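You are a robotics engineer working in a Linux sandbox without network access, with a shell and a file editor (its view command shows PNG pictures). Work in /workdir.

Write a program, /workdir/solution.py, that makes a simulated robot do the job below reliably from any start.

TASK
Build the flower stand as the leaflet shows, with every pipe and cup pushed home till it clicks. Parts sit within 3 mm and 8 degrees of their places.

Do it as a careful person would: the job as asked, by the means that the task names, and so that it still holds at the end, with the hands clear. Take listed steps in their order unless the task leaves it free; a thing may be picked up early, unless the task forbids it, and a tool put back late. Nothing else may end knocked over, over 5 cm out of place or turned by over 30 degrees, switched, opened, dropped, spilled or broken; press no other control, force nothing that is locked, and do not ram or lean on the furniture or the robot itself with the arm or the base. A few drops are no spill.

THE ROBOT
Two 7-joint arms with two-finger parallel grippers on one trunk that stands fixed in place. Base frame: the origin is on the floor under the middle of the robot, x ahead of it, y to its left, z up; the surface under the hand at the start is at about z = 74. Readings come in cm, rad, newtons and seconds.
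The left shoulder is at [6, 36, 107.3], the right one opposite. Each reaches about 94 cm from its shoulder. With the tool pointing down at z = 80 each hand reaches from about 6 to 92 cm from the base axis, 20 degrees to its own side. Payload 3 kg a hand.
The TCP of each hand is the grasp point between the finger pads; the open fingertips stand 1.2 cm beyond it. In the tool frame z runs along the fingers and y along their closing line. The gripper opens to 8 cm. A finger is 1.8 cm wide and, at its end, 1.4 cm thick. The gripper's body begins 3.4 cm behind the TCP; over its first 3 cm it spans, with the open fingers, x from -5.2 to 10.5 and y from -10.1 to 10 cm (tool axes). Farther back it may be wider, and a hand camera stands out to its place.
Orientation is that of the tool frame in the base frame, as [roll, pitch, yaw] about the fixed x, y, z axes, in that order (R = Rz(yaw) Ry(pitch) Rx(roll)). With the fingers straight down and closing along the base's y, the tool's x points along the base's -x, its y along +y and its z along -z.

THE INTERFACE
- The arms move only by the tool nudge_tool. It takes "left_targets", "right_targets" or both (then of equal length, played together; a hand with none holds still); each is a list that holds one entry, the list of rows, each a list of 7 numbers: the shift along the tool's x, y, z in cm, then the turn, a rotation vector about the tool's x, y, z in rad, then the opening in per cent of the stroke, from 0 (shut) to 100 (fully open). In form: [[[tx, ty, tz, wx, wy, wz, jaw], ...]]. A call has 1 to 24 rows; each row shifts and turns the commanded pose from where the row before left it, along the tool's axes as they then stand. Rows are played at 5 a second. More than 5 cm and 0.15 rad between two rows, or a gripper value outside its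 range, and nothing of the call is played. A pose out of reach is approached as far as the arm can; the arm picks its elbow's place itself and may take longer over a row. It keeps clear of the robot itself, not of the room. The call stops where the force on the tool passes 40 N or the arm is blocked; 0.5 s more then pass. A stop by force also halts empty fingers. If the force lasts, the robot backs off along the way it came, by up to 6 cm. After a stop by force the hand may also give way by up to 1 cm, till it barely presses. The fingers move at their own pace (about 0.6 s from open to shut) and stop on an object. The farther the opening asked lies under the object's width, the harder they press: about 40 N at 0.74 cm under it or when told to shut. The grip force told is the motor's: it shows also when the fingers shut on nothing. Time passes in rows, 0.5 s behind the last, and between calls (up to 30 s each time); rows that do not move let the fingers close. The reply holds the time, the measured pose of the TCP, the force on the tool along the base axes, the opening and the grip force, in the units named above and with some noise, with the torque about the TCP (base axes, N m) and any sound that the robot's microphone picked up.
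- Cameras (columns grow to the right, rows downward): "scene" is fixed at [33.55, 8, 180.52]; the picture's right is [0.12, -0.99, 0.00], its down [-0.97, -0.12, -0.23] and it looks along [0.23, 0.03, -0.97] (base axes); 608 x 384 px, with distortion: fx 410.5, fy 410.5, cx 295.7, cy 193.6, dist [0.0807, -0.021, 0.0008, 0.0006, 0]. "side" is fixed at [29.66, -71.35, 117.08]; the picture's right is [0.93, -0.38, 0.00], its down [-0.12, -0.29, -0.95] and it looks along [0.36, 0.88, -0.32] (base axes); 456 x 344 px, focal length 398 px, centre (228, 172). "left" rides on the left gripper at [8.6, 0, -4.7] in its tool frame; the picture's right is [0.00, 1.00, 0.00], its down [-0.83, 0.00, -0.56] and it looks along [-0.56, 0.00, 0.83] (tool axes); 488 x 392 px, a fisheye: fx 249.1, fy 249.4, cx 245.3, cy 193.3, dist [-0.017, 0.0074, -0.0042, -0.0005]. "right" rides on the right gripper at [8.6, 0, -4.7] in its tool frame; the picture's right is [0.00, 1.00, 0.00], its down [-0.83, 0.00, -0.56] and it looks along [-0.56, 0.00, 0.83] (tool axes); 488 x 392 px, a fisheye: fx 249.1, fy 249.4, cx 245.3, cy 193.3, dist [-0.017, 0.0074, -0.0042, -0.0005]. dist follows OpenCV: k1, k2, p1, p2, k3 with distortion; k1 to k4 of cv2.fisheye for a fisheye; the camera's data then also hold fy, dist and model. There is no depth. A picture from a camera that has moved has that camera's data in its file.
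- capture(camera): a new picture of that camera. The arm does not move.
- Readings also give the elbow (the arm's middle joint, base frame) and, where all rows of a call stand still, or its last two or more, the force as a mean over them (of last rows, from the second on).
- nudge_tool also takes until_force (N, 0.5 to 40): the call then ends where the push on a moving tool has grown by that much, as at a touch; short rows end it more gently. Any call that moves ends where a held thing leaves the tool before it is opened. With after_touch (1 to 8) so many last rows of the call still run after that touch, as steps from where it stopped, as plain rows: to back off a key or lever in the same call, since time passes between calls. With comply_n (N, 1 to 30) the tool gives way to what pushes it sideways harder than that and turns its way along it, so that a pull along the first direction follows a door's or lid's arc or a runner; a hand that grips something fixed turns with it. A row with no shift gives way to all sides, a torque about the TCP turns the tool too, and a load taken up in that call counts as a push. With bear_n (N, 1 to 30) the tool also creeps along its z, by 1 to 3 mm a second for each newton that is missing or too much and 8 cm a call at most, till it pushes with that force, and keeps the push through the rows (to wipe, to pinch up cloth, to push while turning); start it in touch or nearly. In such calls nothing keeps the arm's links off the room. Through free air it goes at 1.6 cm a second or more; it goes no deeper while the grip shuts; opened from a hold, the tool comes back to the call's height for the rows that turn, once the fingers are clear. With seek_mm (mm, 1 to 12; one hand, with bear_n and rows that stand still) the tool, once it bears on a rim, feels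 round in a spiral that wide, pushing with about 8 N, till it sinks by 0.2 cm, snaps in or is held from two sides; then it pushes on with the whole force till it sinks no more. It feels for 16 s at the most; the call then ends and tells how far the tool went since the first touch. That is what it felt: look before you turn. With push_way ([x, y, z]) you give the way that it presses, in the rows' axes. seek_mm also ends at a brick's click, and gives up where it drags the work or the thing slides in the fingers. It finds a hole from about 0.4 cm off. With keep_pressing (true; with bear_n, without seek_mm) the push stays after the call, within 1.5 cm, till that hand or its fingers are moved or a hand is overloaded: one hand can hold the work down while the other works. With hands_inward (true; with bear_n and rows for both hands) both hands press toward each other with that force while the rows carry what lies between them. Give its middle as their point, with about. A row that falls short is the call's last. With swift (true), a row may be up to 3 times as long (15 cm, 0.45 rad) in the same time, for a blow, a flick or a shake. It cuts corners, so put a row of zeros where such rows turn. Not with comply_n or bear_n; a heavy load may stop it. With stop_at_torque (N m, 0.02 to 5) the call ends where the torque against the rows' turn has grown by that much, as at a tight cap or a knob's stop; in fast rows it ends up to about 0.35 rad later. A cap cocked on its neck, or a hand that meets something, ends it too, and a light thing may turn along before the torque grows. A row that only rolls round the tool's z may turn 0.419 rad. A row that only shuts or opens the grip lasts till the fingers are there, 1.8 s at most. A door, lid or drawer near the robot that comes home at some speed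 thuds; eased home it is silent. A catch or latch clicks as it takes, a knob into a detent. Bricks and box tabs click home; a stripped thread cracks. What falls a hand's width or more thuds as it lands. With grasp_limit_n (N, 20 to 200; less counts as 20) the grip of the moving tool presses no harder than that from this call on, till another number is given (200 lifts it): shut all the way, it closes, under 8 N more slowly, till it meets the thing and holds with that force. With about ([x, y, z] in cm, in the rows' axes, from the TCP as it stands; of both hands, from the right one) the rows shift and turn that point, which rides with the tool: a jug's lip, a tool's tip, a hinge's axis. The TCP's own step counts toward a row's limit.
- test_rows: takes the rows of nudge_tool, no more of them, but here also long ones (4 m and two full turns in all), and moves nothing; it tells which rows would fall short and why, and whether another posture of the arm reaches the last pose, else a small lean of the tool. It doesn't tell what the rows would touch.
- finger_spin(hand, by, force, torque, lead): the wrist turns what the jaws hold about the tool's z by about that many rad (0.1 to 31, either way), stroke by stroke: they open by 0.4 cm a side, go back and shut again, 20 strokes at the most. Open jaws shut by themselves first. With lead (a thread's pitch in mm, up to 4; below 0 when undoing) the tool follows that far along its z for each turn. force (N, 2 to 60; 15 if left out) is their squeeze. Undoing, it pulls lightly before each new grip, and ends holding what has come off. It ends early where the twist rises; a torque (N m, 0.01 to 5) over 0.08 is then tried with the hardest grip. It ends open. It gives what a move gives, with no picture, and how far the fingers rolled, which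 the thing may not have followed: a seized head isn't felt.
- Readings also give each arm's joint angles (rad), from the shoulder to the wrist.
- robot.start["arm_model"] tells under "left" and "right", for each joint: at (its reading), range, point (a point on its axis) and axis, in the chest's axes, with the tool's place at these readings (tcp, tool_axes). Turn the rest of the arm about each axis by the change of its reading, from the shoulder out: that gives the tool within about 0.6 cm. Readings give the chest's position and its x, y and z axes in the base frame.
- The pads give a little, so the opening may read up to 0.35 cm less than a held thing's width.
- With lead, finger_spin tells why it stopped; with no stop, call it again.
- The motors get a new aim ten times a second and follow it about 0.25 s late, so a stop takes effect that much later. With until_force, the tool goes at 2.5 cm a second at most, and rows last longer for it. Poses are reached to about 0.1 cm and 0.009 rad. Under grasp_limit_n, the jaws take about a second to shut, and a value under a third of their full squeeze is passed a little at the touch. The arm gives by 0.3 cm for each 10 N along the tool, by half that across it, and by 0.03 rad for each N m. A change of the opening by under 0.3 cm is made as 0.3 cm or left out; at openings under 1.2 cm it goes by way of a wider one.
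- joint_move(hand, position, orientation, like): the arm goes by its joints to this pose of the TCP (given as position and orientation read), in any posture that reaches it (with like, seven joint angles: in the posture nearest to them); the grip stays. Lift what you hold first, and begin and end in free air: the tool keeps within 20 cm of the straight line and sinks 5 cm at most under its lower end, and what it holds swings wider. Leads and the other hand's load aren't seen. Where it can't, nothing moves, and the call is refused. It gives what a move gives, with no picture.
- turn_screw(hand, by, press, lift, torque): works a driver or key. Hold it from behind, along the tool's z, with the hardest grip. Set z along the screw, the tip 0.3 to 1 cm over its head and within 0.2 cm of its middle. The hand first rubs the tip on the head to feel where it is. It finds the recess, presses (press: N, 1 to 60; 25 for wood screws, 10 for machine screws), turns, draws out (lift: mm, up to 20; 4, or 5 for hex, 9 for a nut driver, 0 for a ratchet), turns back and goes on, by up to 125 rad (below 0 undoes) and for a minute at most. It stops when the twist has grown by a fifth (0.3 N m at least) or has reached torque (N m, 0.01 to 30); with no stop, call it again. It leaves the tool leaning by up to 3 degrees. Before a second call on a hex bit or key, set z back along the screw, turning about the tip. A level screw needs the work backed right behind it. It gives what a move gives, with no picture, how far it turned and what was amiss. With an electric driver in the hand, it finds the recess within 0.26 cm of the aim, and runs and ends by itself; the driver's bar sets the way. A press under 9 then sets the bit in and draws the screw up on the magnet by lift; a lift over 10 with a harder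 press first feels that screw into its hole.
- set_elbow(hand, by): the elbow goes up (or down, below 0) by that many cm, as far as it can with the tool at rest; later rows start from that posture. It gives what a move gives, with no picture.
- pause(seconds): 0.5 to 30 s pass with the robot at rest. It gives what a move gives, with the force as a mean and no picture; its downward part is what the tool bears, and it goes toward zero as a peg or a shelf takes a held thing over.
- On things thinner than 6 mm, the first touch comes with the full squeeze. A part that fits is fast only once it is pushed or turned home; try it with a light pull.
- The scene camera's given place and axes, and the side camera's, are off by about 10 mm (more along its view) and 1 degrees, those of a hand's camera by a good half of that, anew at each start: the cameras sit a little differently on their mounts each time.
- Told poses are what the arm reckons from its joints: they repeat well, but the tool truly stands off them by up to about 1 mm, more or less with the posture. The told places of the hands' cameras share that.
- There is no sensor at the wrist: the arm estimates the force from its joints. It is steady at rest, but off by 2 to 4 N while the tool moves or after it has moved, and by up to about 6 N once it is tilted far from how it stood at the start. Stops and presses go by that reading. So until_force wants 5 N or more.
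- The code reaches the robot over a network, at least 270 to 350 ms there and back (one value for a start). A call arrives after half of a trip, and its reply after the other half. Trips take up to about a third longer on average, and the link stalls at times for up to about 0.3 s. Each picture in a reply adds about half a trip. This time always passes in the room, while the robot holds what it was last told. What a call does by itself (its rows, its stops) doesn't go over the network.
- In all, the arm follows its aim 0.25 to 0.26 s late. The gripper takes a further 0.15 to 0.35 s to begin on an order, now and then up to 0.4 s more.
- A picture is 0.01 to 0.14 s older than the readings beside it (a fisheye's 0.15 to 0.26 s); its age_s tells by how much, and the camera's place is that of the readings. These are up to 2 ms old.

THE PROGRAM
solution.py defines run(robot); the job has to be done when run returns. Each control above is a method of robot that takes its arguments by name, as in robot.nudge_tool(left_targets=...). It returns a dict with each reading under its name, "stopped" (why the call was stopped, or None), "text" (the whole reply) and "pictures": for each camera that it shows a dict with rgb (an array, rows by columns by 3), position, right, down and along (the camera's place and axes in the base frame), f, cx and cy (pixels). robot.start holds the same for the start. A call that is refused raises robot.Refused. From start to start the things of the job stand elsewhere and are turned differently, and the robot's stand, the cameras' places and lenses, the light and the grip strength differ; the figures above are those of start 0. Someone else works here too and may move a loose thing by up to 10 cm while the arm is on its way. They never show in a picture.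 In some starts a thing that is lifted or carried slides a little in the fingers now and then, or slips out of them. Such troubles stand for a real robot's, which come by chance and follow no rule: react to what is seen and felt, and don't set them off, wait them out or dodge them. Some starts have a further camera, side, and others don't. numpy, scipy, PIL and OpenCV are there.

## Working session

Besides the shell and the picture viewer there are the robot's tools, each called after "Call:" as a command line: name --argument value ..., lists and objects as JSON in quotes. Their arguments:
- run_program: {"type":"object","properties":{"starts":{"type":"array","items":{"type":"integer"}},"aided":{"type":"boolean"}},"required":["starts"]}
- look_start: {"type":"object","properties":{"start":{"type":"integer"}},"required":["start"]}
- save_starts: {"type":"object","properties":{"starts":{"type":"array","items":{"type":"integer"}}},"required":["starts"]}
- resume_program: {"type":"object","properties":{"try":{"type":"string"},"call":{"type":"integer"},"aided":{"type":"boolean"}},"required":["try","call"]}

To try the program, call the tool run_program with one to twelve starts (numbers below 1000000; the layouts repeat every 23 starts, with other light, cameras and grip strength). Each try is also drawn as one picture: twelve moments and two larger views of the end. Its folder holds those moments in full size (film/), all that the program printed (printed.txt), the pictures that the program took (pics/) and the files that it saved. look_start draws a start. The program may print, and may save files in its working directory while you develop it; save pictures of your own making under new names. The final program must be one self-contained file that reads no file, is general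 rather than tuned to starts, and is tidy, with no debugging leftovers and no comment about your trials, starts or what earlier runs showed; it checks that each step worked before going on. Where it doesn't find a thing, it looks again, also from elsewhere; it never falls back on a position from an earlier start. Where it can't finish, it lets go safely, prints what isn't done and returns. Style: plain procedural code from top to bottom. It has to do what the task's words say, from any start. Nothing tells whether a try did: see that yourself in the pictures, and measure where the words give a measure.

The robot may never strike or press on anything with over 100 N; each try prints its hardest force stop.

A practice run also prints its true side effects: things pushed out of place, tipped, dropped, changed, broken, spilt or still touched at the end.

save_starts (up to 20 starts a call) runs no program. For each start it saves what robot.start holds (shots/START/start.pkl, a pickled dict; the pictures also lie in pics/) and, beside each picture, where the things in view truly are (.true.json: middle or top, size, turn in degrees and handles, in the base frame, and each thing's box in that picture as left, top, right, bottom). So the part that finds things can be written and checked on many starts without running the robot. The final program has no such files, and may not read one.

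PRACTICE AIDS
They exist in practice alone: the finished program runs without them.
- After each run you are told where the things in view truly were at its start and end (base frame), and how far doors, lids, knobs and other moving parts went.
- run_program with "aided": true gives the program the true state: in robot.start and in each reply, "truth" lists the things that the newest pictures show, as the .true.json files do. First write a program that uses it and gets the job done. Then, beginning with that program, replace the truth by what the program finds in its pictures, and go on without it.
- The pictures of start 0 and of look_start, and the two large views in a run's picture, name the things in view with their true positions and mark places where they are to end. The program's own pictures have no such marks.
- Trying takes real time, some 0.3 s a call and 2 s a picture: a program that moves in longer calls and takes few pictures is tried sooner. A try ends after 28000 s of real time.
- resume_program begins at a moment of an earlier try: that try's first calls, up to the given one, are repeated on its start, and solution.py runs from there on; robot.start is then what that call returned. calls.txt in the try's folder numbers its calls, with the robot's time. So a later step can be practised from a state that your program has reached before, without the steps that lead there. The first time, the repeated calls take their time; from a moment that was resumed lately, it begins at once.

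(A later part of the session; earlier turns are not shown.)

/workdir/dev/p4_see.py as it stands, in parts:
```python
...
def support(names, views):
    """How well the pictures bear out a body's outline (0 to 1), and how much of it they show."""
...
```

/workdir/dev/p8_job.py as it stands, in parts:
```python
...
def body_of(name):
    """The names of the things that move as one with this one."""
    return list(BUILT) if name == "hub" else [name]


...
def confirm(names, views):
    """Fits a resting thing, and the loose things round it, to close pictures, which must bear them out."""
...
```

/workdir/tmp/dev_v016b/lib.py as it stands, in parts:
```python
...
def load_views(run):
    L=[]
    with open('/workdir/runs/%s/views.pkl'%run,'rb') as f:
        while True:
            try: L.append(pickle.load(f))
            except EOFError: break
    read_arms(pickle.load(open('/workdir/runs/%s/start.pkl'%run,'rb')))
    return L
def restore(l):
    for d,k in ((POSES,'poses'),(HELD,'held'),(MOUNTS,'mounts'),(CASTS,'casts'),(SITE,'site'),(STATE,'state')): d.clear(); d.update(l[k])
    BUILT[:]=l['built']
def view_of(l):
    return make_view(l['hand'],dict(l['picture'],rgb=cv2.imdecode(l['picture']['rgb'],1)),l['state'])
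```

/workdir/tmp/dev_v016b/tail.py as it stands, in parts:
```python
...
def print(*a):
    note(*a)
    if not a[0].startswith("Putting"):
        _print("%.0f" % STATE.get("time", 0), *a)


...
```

Call:
run_program --starts '[232,233,235,239,241,242,246,247,248,250,251,252]' --aided false

```text
start 232: the program ran to its end; ended at 916 s after 430 calls; force stops 0; side effects: none; picture: runs/017_start232/film.png
truly, at the start (base frame, cm): five-way pipe hub middle [62.0, 4.6, 77.7], turned 8.0 degrees; iron ring weight middle [92.6, 36.7, 75.9], turned 1.0 degrees; stand leg middle [64.0, 31.6, 76.6], turned 0.0 degrees; stand leg middle [70.2, 31.6, 76.6], turned 0.0 degrees; stand leg middle [76.4, 31.6, 76.6], turned 0.0 degrees; stand leg middle [82.6, 31.6, 76.6], turned 0.0 degrees; grey upright pipe middle [65.6, 16.4, 76.1], turned 25.0 degrees; pipe fork middle [83.7, 2.4, 76.3], turned -94.0 degrees; long thick riser middle [63.5, -7.8, 76.1], turned 7.0 degrees; short thin riser middle [60.3, -27.0, 75.9], turned -155.0 degrees; wide flower cup middle [76.0, -17.0, 77.5], turned -90.0 degrees; narrow flower cup middle [74.3, -8.7, 76.4], turned 66.0 degrees; drilled wooden block middle [76.0, -22.0, 75.7], turned -90.0 degrees; notched wooden rest middle [73.3, 28.2, 75.6], turned -90.0 degrees; pipe work board middle [76.0, 5.0, 74.4], turned -90.0 degrees
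truly, at the end (base frame, cm): five-way pipe hub middle [76.0, 7.4, 77.7], turned -104.0 degrees; iron ring weight middle [76.1, 7.4, 79.1], turned 1.0 degrees; stand leg middle [74.1, -0.1, 76.6], turned 166.0 degrees; stand leg middle [83.5, 5.5, 76.6], turned -104.0 degrees; stand leg middle [68.6, 9.3, 76.6], turned 76.0 degrees; stand leg middle [77.9, 14.9, 76.6], turned -14.0 degrees; grey upright pipe middle [76.0, 7.4, 83.4], turned 118.0 degrees; pipe fork middle [76.1, 7.4, 90.3], turned 165.0 degrees; long thick riser middle [81.4, 6.0, 97.4], turned 127.0 degrees; short thin riser middle [70.7, 8.8, 95.8], turned -175.0 degrees; wide flower cup middle [81.4, 6.0, 103.1], turned 176.0 degrees; narrow flower cup middle [70.7, 8.8, 99.9], turned 99.0 degrees
915 The flower stand is built.
real 1796 cpu 89

start 233: the program ran to its end; ended at 904 s after 454 calls; force stops 0; side effects: none; picture: runs/017_start233/film.png
truly, at the start (base frame, cm): five-way pipe hub middle [61.7, 4.0, 77.7], turned 102.0 degrees; iron ring weight middle [77.8, 18.2, 75.9], turned -89.0 degrees; stand leg middle [59.0, 36.6, 76.6], turned 0.0 degrees; stand leg middle [65.2, 36.6, 76.6], turned 0.0 degrees; stand leg middle [71.4, 36.6, 76.6], turned 0.0 degrees; stand leg middle [77.6, 36.6, 76.6], turned 0.0 degrees; grey upright pipe middle [52.4, -25.5, 75.7], turned 131.0 degrees; pipe fork middle [90.4, -22.4, 75.6], turned -117.0 degrees; long thick riser middle [61.0, -36.8, 75.2], turned -156.0 degrees; short thin riser middle [74.8, -30.3, 75.0], turned -80.0 degrees; wide flower cup middle [54.3, -15.4, 77.5], turned 125.0 degrees; narrow flower cup middle [72.9, 0.9, 76.4], turned 50.0 degrees; drilled wooden block middle [71.0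, -17.0, 75.7], turned -90.0 degrees; pipe work board middle [71.0, 10.0, 74.4], turned -90.0 degrees; notched wooden rest middle [68.3, 33.2, 75.6], turned -90.0 degrees; red lead middle [81.7, -44.5, 74.3]
truly, at the end (base frame, cm): five-way pipe hub middle [71.0, 9.9, 77.7], turned 1.0 degrees; iron ring weight middle [71.0, 9.8, 79.1], turned -104.0 degrees; stand leg middle [78.7, 10.0, 76.6], turned -89.0 degrees; stand leg middle [71.1, 2.2, 76.6], turned -179.0 degrees; stand leg middle [63.3, 9.8, 76.6], turned 91.0 degrees; stand leg middle [70.9, 17.6, 76.6], turned 1.0 degrees; grey upright pipe middle [71.0, 9.9, 83.4], turned 171.0 degrees; pipe fork middle [71.1, 9.9, 90.3], turned -180.0 degrees; long thick riser middle [76.5, 9.9, 97.4], turned -177.0 degrees; short thin riser middle [65.5, 9.9, 95.8], turned -129.0 degrees; wide flower cup middle [76.5, 9.9, 103.1], turned 136.0 degrees; narrow flower cup middle [65.5, 9.9, 99.9], turned 123.0 degrees; notched wooden rest middle [68.3, 33.2, 75.6], turned -90.0 degrees
123 Setback: the fingers missed the ring.
904 The flower stand is built.
real 1806 cpu 129

start 235: the program ran to its end; ended at 792 s after 391 calls; force stops 0; side effects: none; picture: runs/017_start235/film.png
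truly, at the start (base frame, cm): five-way pipe hub middle [58.1, 8.5, 77.7], turned -94.0 degrees; iron ring weight middle [84.9, 21.8, 75.0], turned -150.0 degrees; stand leg middle [49.0, 21.6, 76.6], turned 0.0 degrees; stand leg middle [55.2, 21.6, 76.6], turned 0.0 degrees; stand leg middle [61.4, 21.6, 76.6], turned 0.0 degrees; stand leg middle [67.6, 21.6, 76.6], turned 0.0 degrees; grey upright pipe middle [53.8, -0.5, 76.1], turned -177.0 degrees; pipe fork middle [65.2, -16.0, 76.3], turned 1.0 degrees; long thick riser middle [51.0, -17.0, 76.1], turned 10.0 degrees; short thin riser middle [60.3, -11.1, 75.9], turned -103.0 degrees; wide flower cup middle [49.6, -49.2, 76.6], turned -48.0 degrees; narrow flower cup middle [42.6, -38.8, 75.8], turned -95.0 degrees; drilled wooden block middle [61.0, -32.0, 75.7], turned -90.0 degrees; pipe work board middle [61.0, -5.0, 74.4], turned -90.0 degrees; notched wooden rest middle [58.3, 18.2, 75.6], turned -90.0 degrees
truly, at the end (base frame, cm): five-way pipe hub middle [63.3, -2.8, 77.7], turned -178.0 degrees; iron ring weight middle [63.2, -2.8, 79.1], turned 142.0 degrees; stand leg middle [63.5, -10.5, 76.6], turned -178.0 degrees; stand leg middle [71.0, -2.6, 76.6], turned -88.0 degrees; stand leg middle [55.5, -3.1, 76.6], turned 92.0 degrees; stand leg middle [63.0, 4.9, 76.6], turned 2.0 degrees; grey upright pipe middle [63.3, -2.8, 83.4], turned 131.0 degrees; pipe fork middle [63.3, -2.9, 90.3], turned 92.0 degrees; long thick riser middle [63.5, -8.3, 97.4], turned -21.0 degrees; short thin riser middle [63.0, 2.7, 95.8], turned 162.0 degrees; wide flower cup middle [63.5, -8.3, 103.1], turned -45.0 degrees; narrow flower cup middle [63.0, 2.7, 99.9], turned -43.0 degrees; drilled wooden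 block middle [61.0, -32.0, 75.7], turned -90.0 degrees; red lead middle [71.7, -59.5, 74.3]
792 The flower stand is built.
real 1567 cpu 75

start 239: the program ran to its end; ended at 985 s after 475 calls; force stops 0; side effects: none; picture: runs/017_start239/film.png
truly, at the start (base frame, cm): five-way pipe hub middle [43.8, -6.1, 77.7], turned -71.0 degrees; iron ring weight middle [60.3, 15.5, 75.9], turned -40.0 degrees; stand leg middle [44.0, 31.6, 76.6], turned 0.0 degrees; stand leg middle [50.2, 31.6, 76.6], turned 0.0 degrees; stand leg middle [56.4, 31.6, 76.6], turned 0.0 degrees; stand leg middle [62.6, 31.6, 76.6], turned 0.0 degrees; grey upright pipe middle [40.9, -36.1, 75.6], turned 21.0 degrees; pipe fork middle [66.0, -20.9, 78.9], turned -90.0 degrees; long thick riser middle [61.3, -35.6, 75.2], turned -95.0 degrees; short thin riser middle [51.2, -10.5, 75.9], turned 68.0 degrees; wide flower cup middle [60.6, -37.8, 76.6], turned -150.0 degrees; narrow flower cup middle [57.2, -9.7, 76.4], turned 81.0 degrees; pipe work board middle [56.0, 5.0, 74.4], turned -90.0 degrees; drilled wooden block middle [56.0, -22.0, 75.7], turned -90.0 degrees; flower stand leaflet middle [87.7, 8.2, 87.3], turned -80.0 degrees; notched wooden rest middle [53.3, 28.2, 75.6], turned -90.0 degrees
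truly, at the end (base frame, cm): five-way pipe hub middle [53.9, 8.4, 77.7], turned -120.0 degrees; iron ring weight middle [53.8, 8.4, 79.1], turned 102.0 degrees; stand leg middle [60.6, 4.6, 76.6], turned -120.0 degrees; stand leg middle [50.0, 1.7, 76.6], turned 151.0 degrees; stand leg middle [47.2, 12.2, 76.6], turned 61.0 degrees; stand leg middle [57.7, 15.1, 76.6], turned -30.0 degrees; grey upright pipe middle [53.9, 8.4, 83.4], turned 168.0 degrees; pipe fork middle [53.8, 8.5, 90.3], turned -29.0 degrees; long thick riser middle [49.0, 11.1, 97.4], turned 92.0 degrees; short thin riser middle [58.6, 5.8, 95.8], turned 96.0 degrees; wide flower cup middle [49.0, 11.1, 103.1], turned 60.0 degrees; narrow flower cup middle [58.6, 5.8, 99.9], turned -131.0 degrees; red lead middle [66.7, -49.5, 74.3]; white lead middle [66.7, -64.5, 74.3]; notched wooden rest middle [53.3, 28.2, 75.6], turned -90.0 degrees
54 I do not see the long riser.
595 Setback: the long riser is not in sight.
746 Pushing the short riser into the open.
985 The flower stand is built.
real 1866 cpu 126

start 241: the program ran to its end; ended at 989 s after 468 calls; force stops 0; side effects: none; picture: runs/017_start241/film.png
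truly, at the start (base frame, cm): five-way pipe hub middle [78.9, 10.0, 77.7], turned 94.0 degrees; iron ring weight middle [94.3, 30.4, 75.7], turned -176.0 degrees; stand leg middle [64.0, 31.6, 76.6], turned 0.0 degrees; stand leg middle [70.2, 31.6, 76.6], turned 0.0 degrees; stand leg middle [76.4, 31.6, 76.6], turned 0.0 degrees; stand leg middle [82.6, 31.6, 76.6], turned 0.0 degrees; grey upright pipe middle [76.8, -1.6, 76.1], turned 79.0 degrees; pipe fork middle [84.9, -5.3, 76.3], turned 5.0 degrees; long thick riser middle [74.5, 2.9, 76.1], turned 103.0 degrees; short thin riser middle [62.7, 0.9, 75.9], turned -75.0 degrees; wide flower cup middle [69.5, -39.9, 76.6], turned -74.0 degrees; narrow flower cup middle [80.3, -35.9, 75.5], turned -111.0 degrees; drilled wooden block middle [76.0, -22.0, 75.7], turned -90.0 degrees; notched wooden rest middle [73.3, 28.2, 75.6], turned -90.0 degrees; pipe work board middle [76.0, 5.0, 74.4], turned -90.0 degrees
truly, at the end (base frame, cm): five-way pipe hub middle [72.0, 9.0, 77.7], turned -28.0 degrees; iron ring weight middle [72.0, 9.0, 79.1], turned -99.0 degrees; stand leg middle [78.8, 5.3, 76.6], turned -118.0 degrees; stand leg middle [68.3, 2.2, 76.6], turned 152.0 degrees; stand leg middle [65.2, 12.6, 76.6], turned 62.0 degrees; stand leg middle [75.6, 15.8, 76.6], turned -28.0 degrees; grey upright pipe middle [72.0, 9.0, 83.4], turned -67.0 degrees; pipe fork middle [72.1, 8.9, 90.3], turned 153.0 degrees; long thick riser middle [76.9, 6.5, 97.4], turned 70.0 degrees; short thin riser middle [67.1, 11.4, 95.8], turned -147.0 degrees; wide flower cup middle [76.9, 6.5, 103.1], turned -154.0 degrees; narrow flower cup middle [67.1, 11.4, 99.9], turned 152.0 degrees
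219 Setback: the hub is not where it was.
989 The flower stand is built.
real 1809 cpu 125

start 242: the program ran to its end; ended at 796 s after 388 calls; force stops 0; side effects: none; picture: runs/017_start242/film.png
truly, at the start (base frame, cm): five-way pipe hub middle [36.3, 9.7, 77.2], turned -81.0 degrees; iron ring weight middle [66.8, -3.9, 75.9], turned 15.0 degrees; stand leg middle [44.0, 31.6, 76.6], turned 0.0 degrees; stand leg middle [50.2, 31.6, 76.6], turned 0.0 degrees; stand leg middle [56.4, 31.6, 76.6], turned 0.0 degrees; stand leg middle [62.6, 31.6, 76.6], turned 0.0 degrees; grey upright pipe middle [53.8, 11.3, 76.1], turned -63.0 degrees; pipe fork middle [66.0, -20.9, 78.9], turned -90.0 degrees; long thick riser middle [39.1, 2.3, 75.9], turned -122.0 degrees; short thin riser middle [51.5, -36.9, 75.0], turned -105.0 degrees; wide flower cup middle [46.8, -10.3, 77.5], turned -75.0 degrees; narrow flower cup middle [53.7, 1.3, 76.4], turned 61.0 degrees; notched wooden rest middle [53.3, 28.2, 75.6], turned -90.0 degrees; drilled wooden block middle [56.0, -22.0, 75.7], turned -90.0 degrees; pipe work board middle [56.0, 5.0, 74.4], turned -90.0 degrees; flower stand leaflet middle [85.6, 2.5, 87.3], turned -87.0 degrees
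truly, at the end (base frame, cm): five-way pipe hub middle [58.6, 6.0, 77.7], turned -179.0 degrees; iron ring weight middle [58.6, 6.0, 79.1], turned 4.0 degrees; stand leg middle [66.3, 6.2, 76.6], turned -89.0 degrees; stand leg middle [58.8, -1.7, 76.6], turned -179.0 degrees; stand leg middle [50.9, 5.8, 76.6], turned 91.0 degrees; stand leg middle [58.4, 13.7, 76.6], turned 2.0 degrees; grey upright pipe middle [58.6, 6.0, 83.4], turned 28.0 degrees; pipe fork middle [58.6, 6.1, 90.3], turned -89.0 degrees; long thick riser middle [58.5, 11.5, 97.4], turned -162.0 degrees; short thin riser middle [58.7, 0.5, 95.8], turned -24.0 degrees; wide flower cup middle [58.5, 11.5, 103.1], turned -69.0 degrees; narrow flower cup middle [58.7, 0.5, 99.9], turned 129.0 degrees; red lead middle [66.7, -49.5, 74.3]; white lead middle [66.7, -64.5, 74.3]; notched wooden rest middle [53.4, 28.2, 75.6], turned -90.0 degrees
796 The flower stand is built.
real 1674 cpu 109

start 246: the program ran to its end; ended at 793 s after 381 calls; force stops 0; side effects: none; picture: runs/017_start246/film.png
truly, at the start (base frame, cm): five-way pipe hub middle [62.8, 6.0, 77.7], turned 86.0 degrees; iron ring weight middle [75.1, -1.6, 75.9], turned 156.0 degrees; stand leg middle [54.0, 26.6, 76.6], turned 0.0 degrees; stand leg middle [60.2, 26.6, 76.6], turned 0.0 degrees; stand leg middle [66.4, 26.6, 76.6], turned 0.0 degrees; stand leg middle [72.6, 26.6, 76.6], turned 0.0 degrees; grey upright pipe middle [53.3, -2.6, 76.1], turned 35.0 degrees; pipe fork middle [79.9, -19.8, 78.9], turned -105.0 degrees; long thick riser middle [46.4, -12.1, 75.2], turned 171.0 degrees; short thin riser middle [62.5, -14.8, 75.9], turned 99.0 degrees; wide flower cup middle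 [49.8, 7.5, 77.5], turned 73.0 degrees; narrow flower cup middle [67.7, -40.8, 75.5], turned -23.0 degrees; notched wooden rest middle [63.3, 23.2, 75.6], turned -90.0 degrees; drilled wooden block middle [66.0, -27.0, 75.7], turned -90.0 degrees; pipe work board middle [66.0, 0.0, 74.4], turned -90.0 degrees
truly, at the end (base frame, cm): five-way pipe hub middle [70.2, 1.6, 77.7], turned 1.0 degrees; iron ring weight middle [70.2, 1.6, 79.1], turned -9.0 degrees; stand leg middle [78.0, 1.7, 76.6], turned -89.0 degrees; stand leg middle [70.4, -6.1, 76.6], turned -179.0 degrees; stand leg middle [62.5, 1.5, 76.6], turned 91.0 degrees; stand leg middle [70.1, 9.3, 76.6], turned 1.0 degrees; grey upright pipe middle [70.2, 1.6, 83.4], turned 169.0 degrees; pipe fork middle [70.2, 1.7, 90.3], turned -89.0 degrees; long thick riser middle [70.2, 7.1, 97.4], turned 74.0 degrees; short thin riser middle [70.3, -3.9, 95.8], turned -94.0 degrees; wide flower cup middle [70.2, 7.1, 103.1], turned 95.0 degrees; narrow flower cup middle [70.3, -3.9, 99.9], turned 111.0 degrees
792 The flower stand is built.
real 1573 cpu 88

start 247: the program ran to its end; ended at 1007 s after 495 calls; force stops 0; side effects: none; picture: runs/017_start247/film.png
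truly, at the start (base frame, cm): five-way pipe hub middle [71.9, -2.3, 77.7], turned 8.0 degrees; iron ring weight middle [83.1, 1.0, 75.9], turned 136.0 degrees; stand leg middle [59.0, 26.6, 76.6], turned 0.0 degrees; stand leg middle [65.2, 26.6, 76.6], turned 0.0 degrees; stand leg middle [71.4, 26.6, 76.6], turned 0.0 degrees; stand leg middle [77.6, 26.6, 76.6], turned 0.0 degrees; grey upright pipe middle [64.6, -14.3, 76.1], turned 56.0 degrees; pipe fork middle [85.4, -12.3, 76.3], turned 91.0 degrees; long thick riser middle [54.6, -41.4, 75.2], turned -161.0 degrees; short thin riser middle [57.9, -0.3, 75.9], turned 119.0 degrees; wide flower cup middle [56.9, -44.1, 76.6], turned -179.0 degrees; narrow flower cup middle [67.2, -8.8, 76.4], turned -7.0 degrees; drilled wooden block middle [71.0, -27.0, 75.7], turned -90.0 degrees; notched wooden rest middle [68.3, 23.2, 75.6], turned -90.0 degrees; pipe work board middle [71.0, 0.0, 74.4], turned -90.0 degrees
truly, at the end (base frame, cm): five-way pipe hub middle [71.1, 0.9, 77.7], turned -91.0 degrees; iron ring weight middle [71.2, 0.9, 79.1], turned 90.0 degrees; stand leg middle [78.9, 0.8, 76.6], turned -91.0 degrees; stand leg middle [71.0, -6.8, 76.6], turned 179.0 degrees; stand leg middle [63.4, 1.0, 76.6], turned 89.0 degrees; stand leg middle [71.2, 8.6, 76.6], turned -1.0 degrees; grey upright pipe middle [71.1, 0.9, 83.4], turned 85.0 degrees; pipe fork middle [71.2, 0.9, 90.3], turned 179.0 degrees; long thick riser middle [76.6, 0.8, 97.4], turned 34.0 degrees; short thin riser middle [65.6, 1.0, 95.8], turned 138.0 degrees; wide flower cup middle [76.6, 0.8, 103.1], turned -10.0 degrees; narrow flower cup middle [65.6, 1.0, 99.9], turned 102.0 degrees
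738 Setback: the wide cup is not where it was.
1006 The flower stand is built.
real 1828 cpu 118

start 248: the program ran to its end; ended at 945 s after 474 calls; force stops 0; side effects: none; picture: runs/017_start248/film.png
truly, at the start (base frame, cm): five-way pipe hub middle [67.0, 17.3, 77.7], turned -89.0 degrees; iron ring weight middle [86.8, 7.2, 75.9], turned 17.0 degrees; stand leg middle [64.0, 36.6, 76.6], turned 0.0 degrees; stand leg middle [70.2, 36.6, 76.6], turned 0.0 degrees; stand leg middle [76.4, 36.6, 76.6], turned 0.0 degrees; stand leg middle [82.6, 36.6, 76.6], turned 0.0 degrees; grey upright pipe middle [58.1, -20.7, 75.8], turned 129.0 degrees; pipe fork middle [87.7, -3.8, 76.3], turned -34.0 degrees; long thick riser middle [59.7, -7.3, 76.0], turned -94.0 degrees; short thin riser middle [59.2, -14.0, 75.9], turned -130.0 degrees; wide flower cup middle [63.6, -33.4, 76.6], turned -59.0 degrees; narrow flower cup middle [67.3, -0.5, 76.4], turned 164.0 degrees; notched wooden rest middle [73.3, 33.2, 75.6], turned -90.0 degrees; drilled wooden block middle [76.0, -17.0, 75.7], turned -90.0 degrees; pipe work board middle [76.0, 10.0, 74.4], turned -90.0 degrees
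truly, at the end (base frame, cm): five-way pipe hub middle [72.0, 11.0, 77.7], turned -179.0 degrees; iron ring weight middle [72.1, 11.0, 79.1], turned -12.0 degrees; stand leg middle [79.7, 11.2, 76.6], turned -89.0 degrees; stand leg middle [72.2, 3.3, 76.6], turned -179.0 degrees; stand leg middle [64.3, 10.9, 76.6], turned 91.0 degrees; stand leg middle [71.9, 18.8, 76.6], turned 1.0 degrees; grey upright pipe middle [72.0, 11.0, 83.4], turned 156.0 degrees; pipe fork middle [72.0, 10.9, 90.3], turned 90.0 degrees; long thick riser middle [72.1, 5.5, 97.4], turned -158.0 degrees; short thin riser middle [72.0, 16.5, 95.8], turned 158.0 degrees; wide flower cup middle [72.1, 5.5, 103.1], turned -57.0 degrees; narrow flower cup middle [72.0, 16.5, 99.9], turned 78.0 degrees
146 Setback: the left arm stopped in row 8 (left hand): the held thing left the tool; the commanded pose is now the measured one.
585 Setback: the left arm stopped in row 5 (left hand): the held thing left the tool; the commanded pose is now the measured one.
945 The flower stand is built.
real 1777 cpu 111

start 250: the program ran to its end; ended at 795 s after 378 calls; force stops 0; side effects: none; picture: runs/017_start250/film.png
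truly, at the start (base frame, cm): five-way pipe hub middle [64.0, 3.5, 77.7], turned -6.0 degrees; iron ring weight middle [79.4, 21.4, 75.7], turned -130.0 degrees; stand leg middle [49.0, 16.6, 76.6], turned 0.0 degrees; stand leg middle [55.2, 16.6, 76.6], turned 0.0 degrees; stand leg middle [61.4, 16.6, 76.6], turned 0.0 degrees; stand leg middle [67.6, 16.6, 76.6], turned 0.0 degrees; grey upright pipe middle [51.8, -10.4, 76.1], turned 34.0 degrees; pipe fork middle [76.6, -42.0, 78.9], turned 79.0 degrees; long thick riser middle [44.6, -16.1, 75.9], turned 73.0 degrees; short thin riser middle [43.1, -42.5, 75.6], turned 114.0 degrees; wide flower cup middle [58.3, -19.6, 77.5], turned 1.0 degrees; narrow flower cup middle [70.6, -50.9, 75.5], turned -104.0 degrees; drilled wooden block middle [61.0, -37.0, 75.7], turned -90.0 degrees; pipe work board middle [61.0, -10.0, 74.4], turned -90.0 degrees; notched wooden rest middle [58.3, 13.2, 75.6], turned -90.0 degrees
truly, at the end (base frame, cm): five-way pipe hub middle [63.5, -9.8, 77.7], turned -91.0 degrees; iron ring weight middle [63.5, -9.8, 79.1], turned -126.0 degrees; stand leg middle [71.2, -9.9, 76.6], turned -91.0 degrees; stand leg middle [63.4, -17.5, 76.6], turned 179.0 degrees; stand leg middle [55.8, -9.7, 76.6], turned 89.0 degrees; stand leg middle [63.6, -2.1, 76.6], turned -1.0 degrees; grey upright pipe middle [63.5, -9.8, 83.4], turned -28.0 degrees; pipe fork middle [63.5, -9.9, 90.3], turned 89.0 degrees; long thick riser middle [63.4, -15.3, 97.4], turned 137.0 degrees; short thin riser middle [63.6, -4.3, 95.8], turned 58.0 degrees; wide flower cup middle [63.4, -15.3, 103.1], turned -20.0 degrees; narrow flower cup middle [63.6, -4.3, 99.9], turned -6.0 degrees; drilled wooden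 block middle [61.0, -37.0, 75.7], turned -90.0 degrees; red lead middle [71.7, -64.5, 74.3]
795 The flower stand is built.
real 1583 cpu 92

start 251: the program ran to its end; ended at 884 s after 421 calls; force stops 0; side effects: none; picture: runs/017_start251/film.png
truly, at the start (base frame, cm): five-way pipe hub middle [51.6, 23.3, 77.3], turned 114.0 degrees; iron ring weight middle [85.4, 43.0, 75.9], turned 152.0 degrees; stand leg middle [59.0, 36.6, 76.6], turned 0.0 degrees; stand leg middle [65.2, 36.6, 76.6], turned 0.0 degrees; stand leg middle [71.4, 36.6, 76.6], turned 0.0 degrees; stand leg middle [77.6, 36.6, 76.6], turned 0.0 degrees; grey upright pipe middle [56.1, -13.3, 76.1], turned -14.0 degrees; pipe fork middle [81.5, -2.5, 76.3], turned 163.0 degrees; long thick riser middle [71.7, 11.3, 76.1], turned -1.0 degrees; short thin riser middle [55.9, -23.8, 75.9], turned 128.0 degrees; wide flower cup middle [59.8, 5.6, 77.5], turned 86.0 degrees; narrow flower cup middle [67.2, 6.8, 76.4], turned 57.0 degrees; drilled wooden block middle [71.0, -17.0, 75.7], turned -90.0 degrees; notched wooden rest middle [68.3, 33.2, 75.6], turned -90.0 degrees; pipe work board middle [71.0, 10.0, 74.4], turned -90.0 degrees
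truly, at the end (base frame, cm): five-way pipe hub middle [66.9, 14.4, 77.7], turned 60.0 degrees; iron ring weight middle [66.9, 14.5, 79.1], turned -178.0 degrees; stand leg middle [73.5, 10.6, 76.6], turned -120.0 degrees; stand leg middle [63.0, 7.7, 76.6], turned 150.0 degrees; stand leg middle [60.2, 18.3, 76.6], turned 60.0 degrees; stand leg middle [70.7, 21.1, 76.6], turned -30.0 degrees; grey upright pipe middle [66.9, 14.4, 83.4], turned -51.0 degrees; pipe fork middle [66.9, 14.4, 90.3], turned 151.0 degrees; long thick riser middle [71.7, 11.8, 97.4], turned 94.0 degrees; short thin riser middle [62.0, 17.1, 95.8], turned -129.0 degrees; wide flower cup middle [71.7, 11.8, 103.1], turned -52.0 degrees; narrow flower cup middle [62.1, 17.1, 99.9], turned 136.0 degrees; notched wooden rest middle [68.3, 33.2, 75.6], turned -90.0 degrees
884 The flower stand is built.
real 1745 cpu 104

start 252: the program ran to its end; ended at 875 s after 415 calls; force stops 0; side effects: none; picture: runs/017_start252/film.png
truly, at the start (base frame, cm): five-way pipe hub middle [60.9, 3.0, 77.7], turned -172.0 degrees; iron ring weight middle [72.2, 5.2, 75.9], turned -8.0 degrees; stand leg middle [49.0, 21.6, 76.6], turned 0.0 degrees; stand leg middle [55.2, 21.6, 76.6], turned 0.0 degrees; stand leg middle [61.4, 21.6, 76.6], turned 0.0 degrees; stand leg middle [67.6, 21.6, 76.6], turned 0.0 degrees; grey upright pipe middle [46.0, -36.5, 76.1], turned -171.0 degrees; pipe fork middle [71.1, -15.3, 76.3], turned -21.0 degrees; long thick riser middle [58.9, -48.0, 75.2], turned -128.0 degrees; short thin riser middle [53.2, -49.1, 75.0], turned -82.0 degrees; wide flower cup middle [57.0, -16.4, 77.5], turned -33.0 degrees; narrow flower cup middle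 [45.7, -18.8, 76.4], turned 35.0 degrees; notched wooden rest middle [58.3, 18.2, 75.6], turned -90.0 degrees; drilled wooden block middle [61.0, -32.0, 75.7], turned -90.0 degrees; pipe work board middle [61.0, -5.0, 74.4], turned -90.0 degrees; flower stand leaflet middle [91.6, -5.9, 87.3], turned -84.0 degrees
truly, at the end (base frame, cm): five-way pipe hub middle [56.9, -0.5, 77.7], turned 61.0 degrees; iron ring weight middle [57.0, -0.6, 79.1], turned 23.0 degrees; stand leg middle [53.2, -7.3, 76.6], turned 151.0 degrees; stand leg middle [63.7, -4.3, 76.6], turned -119.0 degrees; stand leg middle [60.7, 6.2, 76.6], turned -29.0 degrees; stand leg middle [50.2, 3.2, 76.6], turned 61.0 degrees; grey upright pipe middle [57.0, -0.5, 83.4], turned -11.0 degrees; pipe fork middle [57.0, -0.4, 90.3], turned -119.0 degrees; long thick riser middle [59.6, 4.3, 97.4], turned 90.0 degrees; short thin riser middle [54.3, -5.4, 95.8], turned 174.0 degrees; wide flower cup middle [59.6, 4.3, 103.1], turned -16.0 degrees; narrow flower cup middle [54.3, -5.4, 99.9], turned 126.0 degrees; drilled wooden block middle [61.0, -32.0, 75.7], turned -90.0 degrees; red lead middle [71.7, -59.5, 74.3]
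875 The flower stand is built.
real 1733 cpu 111
```

```bash
cd /workdir; cp solution.py tmp/dev_v017.py; for d in runs/017_*; do echo -n "$d snaps $(grep -c 'heard: snap' $d/notes.txt) thuds $(grep -c 'thud' $d/notes.txt) other: "; grep TEXT $d/notes.txt | grep -v 'heard: snap' | cut -c1-110 | tr '\n' ';'; echo; done; python3 tmp/st.py 017; echo; grep -v neighbour runs/017_start233/notes.txt | sed -n '14,40p' | cut -c1-220
```

```text
runs/017_start232 snaps 10 thuds 0 other: 
runs/017_start233 snaps 10 thuds 0 other: 
runs/017_start235 snaps 10 thuds 0 other: 
runs/017_start239 snaps 10 thuds 0 other: 
runs/017_start241 snaps 10 thuds 0 other: 
runs/017_start242 snaps 10 thuds 0 other: 
runs/017_start246 snaps 10 thuds 0 other: 
runs/017_start247 snaps 10 thuds 0 other: 
runs/017_start248 snaps 10 thuds 1 other:  142 v18   TEXT nudge_tool stopped in row 8 (left hand): the held thing left the tool; the commanded pose is n; 583 v63   TEXT nudge_tool heard: thud | stopped in row 5 (left hand): the held thing left the tool; the comma;
runs/017_start250 snaps 10 thuds 0 other: 
runs/017_start251 snaps 10 thuds 0 other: 
runs/017_start252 snaps 10 thuds 0 other: 
leg 48 78:**3(233 v47)
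upright 12 59:1 60:1 60:1 60:1 61:1 62:1 63:1 68:1 73:1 77:1 87:**3(232 v52) 96:1
ring 12 7:1 8:1 8:1 9:1 9:1 10:1 12:1 12:1 12:1 12:1 12:1 13:1
fork 12 32:1 37:1 44:1 53:1 67:1 70:1 70:1 70:1 71:1 73:1 79:1 82:1
long riser 12 55:1 56:1 57:1 57:1 58:1 59:1 59:1 59:1 67:1 85:**3(232 v69) 89:1 91:1
short riser 12 63:1 63:1 70:**3(247 v90) 71:1 73:1 73:1 73:1 74:1 76:1 79:**3(241 v87) 88:1 89:1
wide cup 12 40:1 42:1 43:1 43:1 50:1 51:1 54:1 55:1 65:1 67:1 67:1 70:1
narrow cup 12 66:1 66:1 66:1 66:1 67:1 68:1 79:1 79:1 80:1 84:1 88:1 93:1

  49 v13 found short riser 0.49 [ 74.93 -30.35  75.08] 84.06
  49 v13 Putting the narrow cup aside.
  49 v13 pick narrow cup left 1.35 [74.21 -0.24 77.29] 1.96 [ 66.03 -12.59  78.9 ] 3.01
  82 v14 confirm narrow cup 0.84 [ 0.04 -0.06 -0.1 ]
  86 v15 confirm narrow cup 0.8 [-0.01  0.02  0.06]
  86 v15 pick correction narrow cup [ 0.01  0.06 -0.07]
  95 v16 hold narrow cup 0.87 [-0.02  0.01  0.01] [-0.01 -0.03  0.03]
 106 v16 Putting the ring aside.
 106 v16 pick ring left 3.42 [77.79 18.19 76.72] 2.12 [65.11 54.95 75.85] 0.0
 114 v17 confirm ring 0.83 [ 0.06  0.01 -0.13]
 119 v18 confirm ring 0.55 [ 0. -0. -0.]
 119 v18 pick correction ring [-0.02  0.13  0.14]
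 123 v18 Setback: the fingers missed the ring.
 173 v30 again block 0.78 hub 0.54 leg 1 0.66 leg 2 0.65 leg 3 0.62 leg 4 0.51 wide cup 0.65 narrow cup 0.69 ring 0.04 upright 0.24 fork 0.41 long riser 0.57 short riser 0.50
 173 v30 found ring 0.84 [68.17 17.45 75.89] 0.94
 173 v30 found upright 0.46 [ 52.34 -25.51  75.71] 77.83
 173 v30 found fork 0.42 [ 90.5  -22.55  75.56] 82.17
 173 v30 Putting the ring aside.
 173 v30 pick ring left 3.45 [68.18 17.46 76.74] 0.94 [68.11 54.95 75.85] 0.0
 202 v31 confirm ring 0.81 [ 0.03 -0.03 -0.09]
 207 v32 confirm ring 0.83 [-0.    0.    0.01]
 207 v32 pick correction ring [-0.05 -0.06 -0.09]
 217 v33 hold ring 0.68 [-0.03 -0.02  0.01] [-0.5 -0.3 -0. ]
 228 v33 pick hub left 0.33 [61.67  3.99 79.99] 0.26 [71.14  9.96 79.84] 0.0
 234 v34 confirm hub 0.66 [ 0.04 -0.02 -0.05]
 239 v35 confirm hub 0.67 [-0.02 -0.   -0.01]
 239 v35 pick correction hub [-0.04  0.01 -0.09]
```

View /workdir/runs/017_start248/film.png

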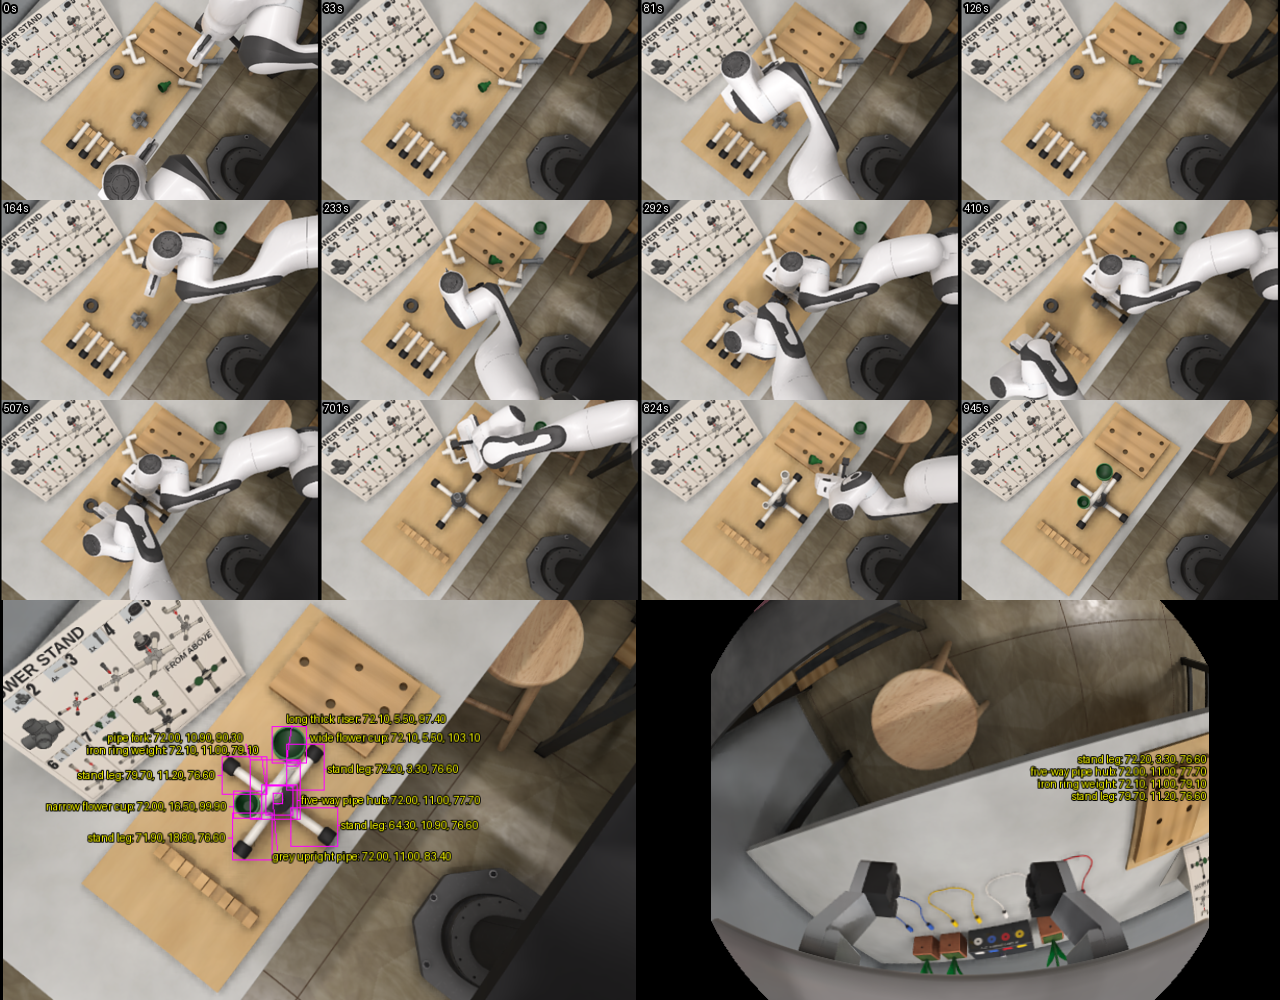

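```bash
cd /workdir; export OMP_NUM_THREADS=1; cat tmp/v.py | head -20; grep -v neighbour runs/017_start241/notes.txt | grep -B8 -A6 Setback | cut -c1-220; awk '$1>105 && $1<128' runs/017_start233/moves.txt | cut -c1-150; python3 tmp/v.py 017_start233:17,18 017_start241:28,29
```

```text
exec(open('/workdir/dev/lib.py').read())
out=[]
for a in sys.argv[1:]:
    run,ns=a.split(':'); L=load_views(run)
    for n in ns.split(','):
        n=int(n); restore(L[n]); v=view_of(L[n]); im=overlay(v,1.3); cv2.putText(im,'%s v%d'%(run[-3:],n),(10,25),0,.8,(255,255,0),2); out.append(im)
tile(out,'/workdir/tmp/a.png',min(3,len(out)) if len(out)!=4 else 2)
 167 v19 Putting the short riser aside.
 167 v19 pick short riser right 2.3 [60.5   1.15 76.77] 9.6 [ 80.22 -14.94  78.34] 10.01
 181 v20 confirm short riser 0.77 [-0.14  0.06 -0.1 ]
 186 v21 confirm short riser 0.63 [ 0.07 -0.02  0.06]
 186 v21 pick correction short riser [ 0.08  0.08 -0.11]
 195 v22 hold short riser 0.78 [ 0.21  0.04 -0.03] [-0.01 -1.79  0.04]
 206 v22 pick hub left 0.35 [78.9  10.   79.92] 0.29 [72.14  8.93 79.81] 0.0
 219 v23 confirm hub 0.11 [-0.05  0.02  0.03]
 219 v23 Setback: the hub is not where it was.
 272 v35 again block 0.71 hub 0.04 leg 1 0.68 leg 2 0.63 leg 3 0.54 leg 4 0.54 wide cup 0.70 narrow cup 0.60 ring 0.73 upright 0.57 fork 0.56 long riser 0.46 short riser 0.57
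 272 v35 found hub 0.57 [86.76  5.1  77.76] 0.59
 272 v35 found long riser 0.47 [70.11 49.83 75.22] 86.79
 272 v35 pick hub left 1.05 [86.34  5.27 79.95] 29.42 [71.9   9.35 79.77] 30.0
 291 v36 confirm hub 0.62 [ 0.06  0.01 -0.06]
 296 v37 confirm hub 0.57 [-0.02  0.01  0.03]
105.7 l rows 6 uf None  p [66.08, -12.48, 85.79] F [-0.3, -1.2, -1.4] w 5.42 q [ 0.54  0.97  0.21  1.14 -0.19  1.02 -0.28]
114.2 l rows 12 uf None  p [77.91, 18.17, 83.83] F [-1.9, -2.0, -0.6] w 7.22 q [ 0.27  0.91 -0.05  1.28  0.06  0.99  0.47]
118.8 l rows 16 uf 12  p [77.84, 18.06, 76.73] F [0.3, 0.1, 0.7] w 7.22 q [ 0.28  1.02 -0.05  1.28  0.05  0.85  0.48]
121.0 l rows 2 uf None  p [77.8, 18.2, 76.53] F [0.3, -0.4, 1.2] w 7.22 q [ 0.28  1.02 -0.05  1.28  0.05  0.85  0.48]
123.3 l rows 2 uf None  p [77.8, 18.19, 76.54] F [0.4, -0.3, 1.3] w 0.0 q [ 0.28  1.02 -0.05  1.28  0.05  0.85  0.48]
124.9 l rows 2 uf None  p [77.8, 18.2, 76.54] F [0.6, -0.5, 1.2] w 0.99 q [ 0.28  1.02 -0.05  1.28  0.05  0.85  0.48]
127.0 l rows 6 uf None  p [77.85, 18.21, 83.58] F [-0.7, -1.2, -2.8] w 0.99 q [ 0.28  0.89 -0.05  1.33  0.04  0.93  0.48]
```

```bash
cd /workdir; export OMP_NUM_THREADS=1; python3 tmp/v.py 017_start233:17,18 017_start241:23
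```

```text
(no output)
```

View /workdir/tmp/a.png

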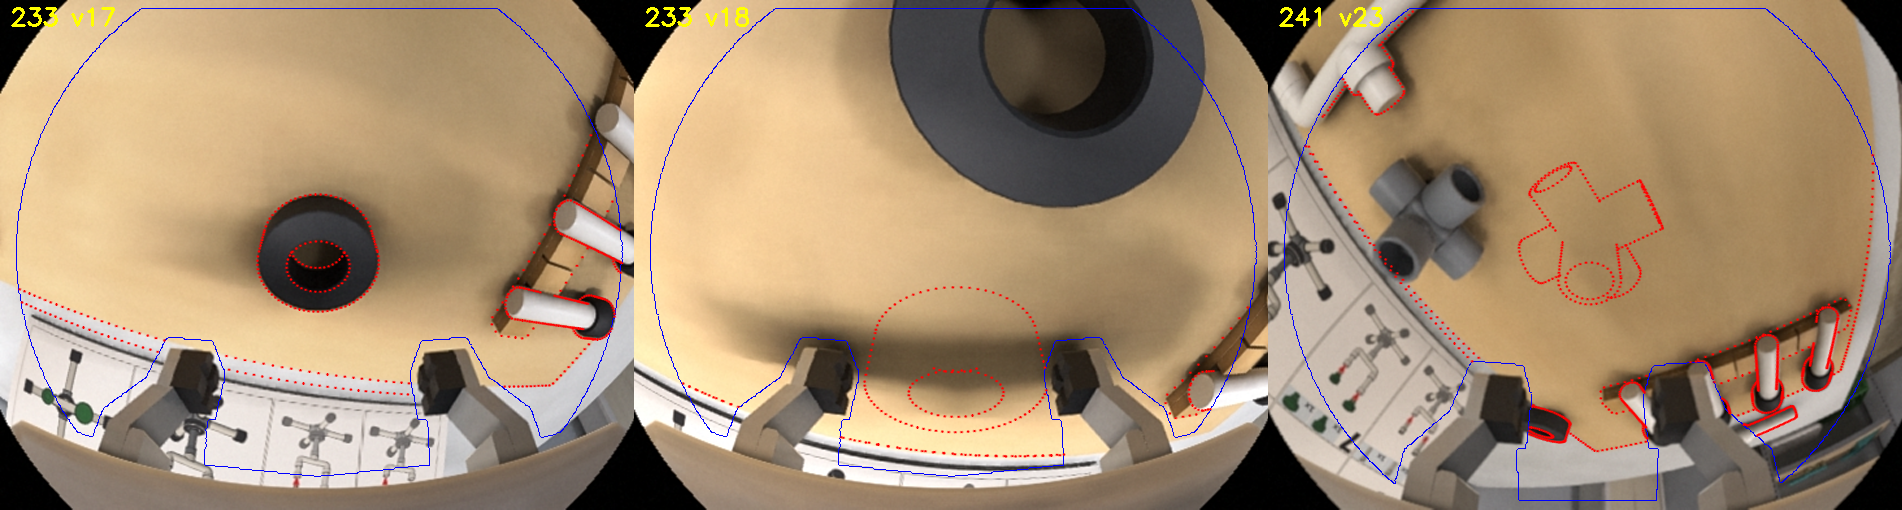

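```bash
cd /workdir; export OMP_NUM_THREADS=1; python3 tmp/st.py 016 | tr ' ' '\n' | grep -A1 '\*\*' | tr '\n' ' '; echo
cat > tmp/pk.py <<'EOF'
exec(open('/workdir/dev/lib.py').read())
import re
def note(*a): pass
for run in sys.argv[1:]:
    L=load_views(run); out=[]
    for line in open('/workdir/runs/%s/notes.txt'%run):
        m=re.match(r'\s*\d+ v(\d+) pick correction (.*?) \[',line)
        if m:
            n,name=int(m[1]),m[2]; restore(L[n]); vs=[view_of(L[n-1]),view_of(L[n])]
            names=body_of(name)
            try: confirm(names,vs)
            except Exception as e: out.append('ERR %s'%e); continue
            s,l=support(names,vs[1:])
            if s<0.45: out.append('%s v%d %.2f/%d'%(name,n,s,l))
    print(run[-3:],'; '.join(out),flush=True)
EOF
(python3 tmp/pk.py $(ls runs | grep 017_ | head -6) > tmp/m1.txt 2>&1 &); timeout 560 python3 tmp/pk.py $(ls runs | grep 017_ | tail -6) > tmp/m2.txt 2>&1; sleep 10; cat tmp/m1.txt tmp/m2.txt
```

```text
75:**3(222 v52) -- 96:**3(215 v65) -- 73:**7(214 v64) 93:**2(215 v82) 
232 
233 ring v18 0.16/131; upright v64 0.44/105
235 
239 
241 fork v72 0.34/35
242 
246 
247 fork v67 0.42/25; long riser v69 0.38/42
248 
250 fork v56 0.44/240; fork v61 0.42/25
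251 
252 
```

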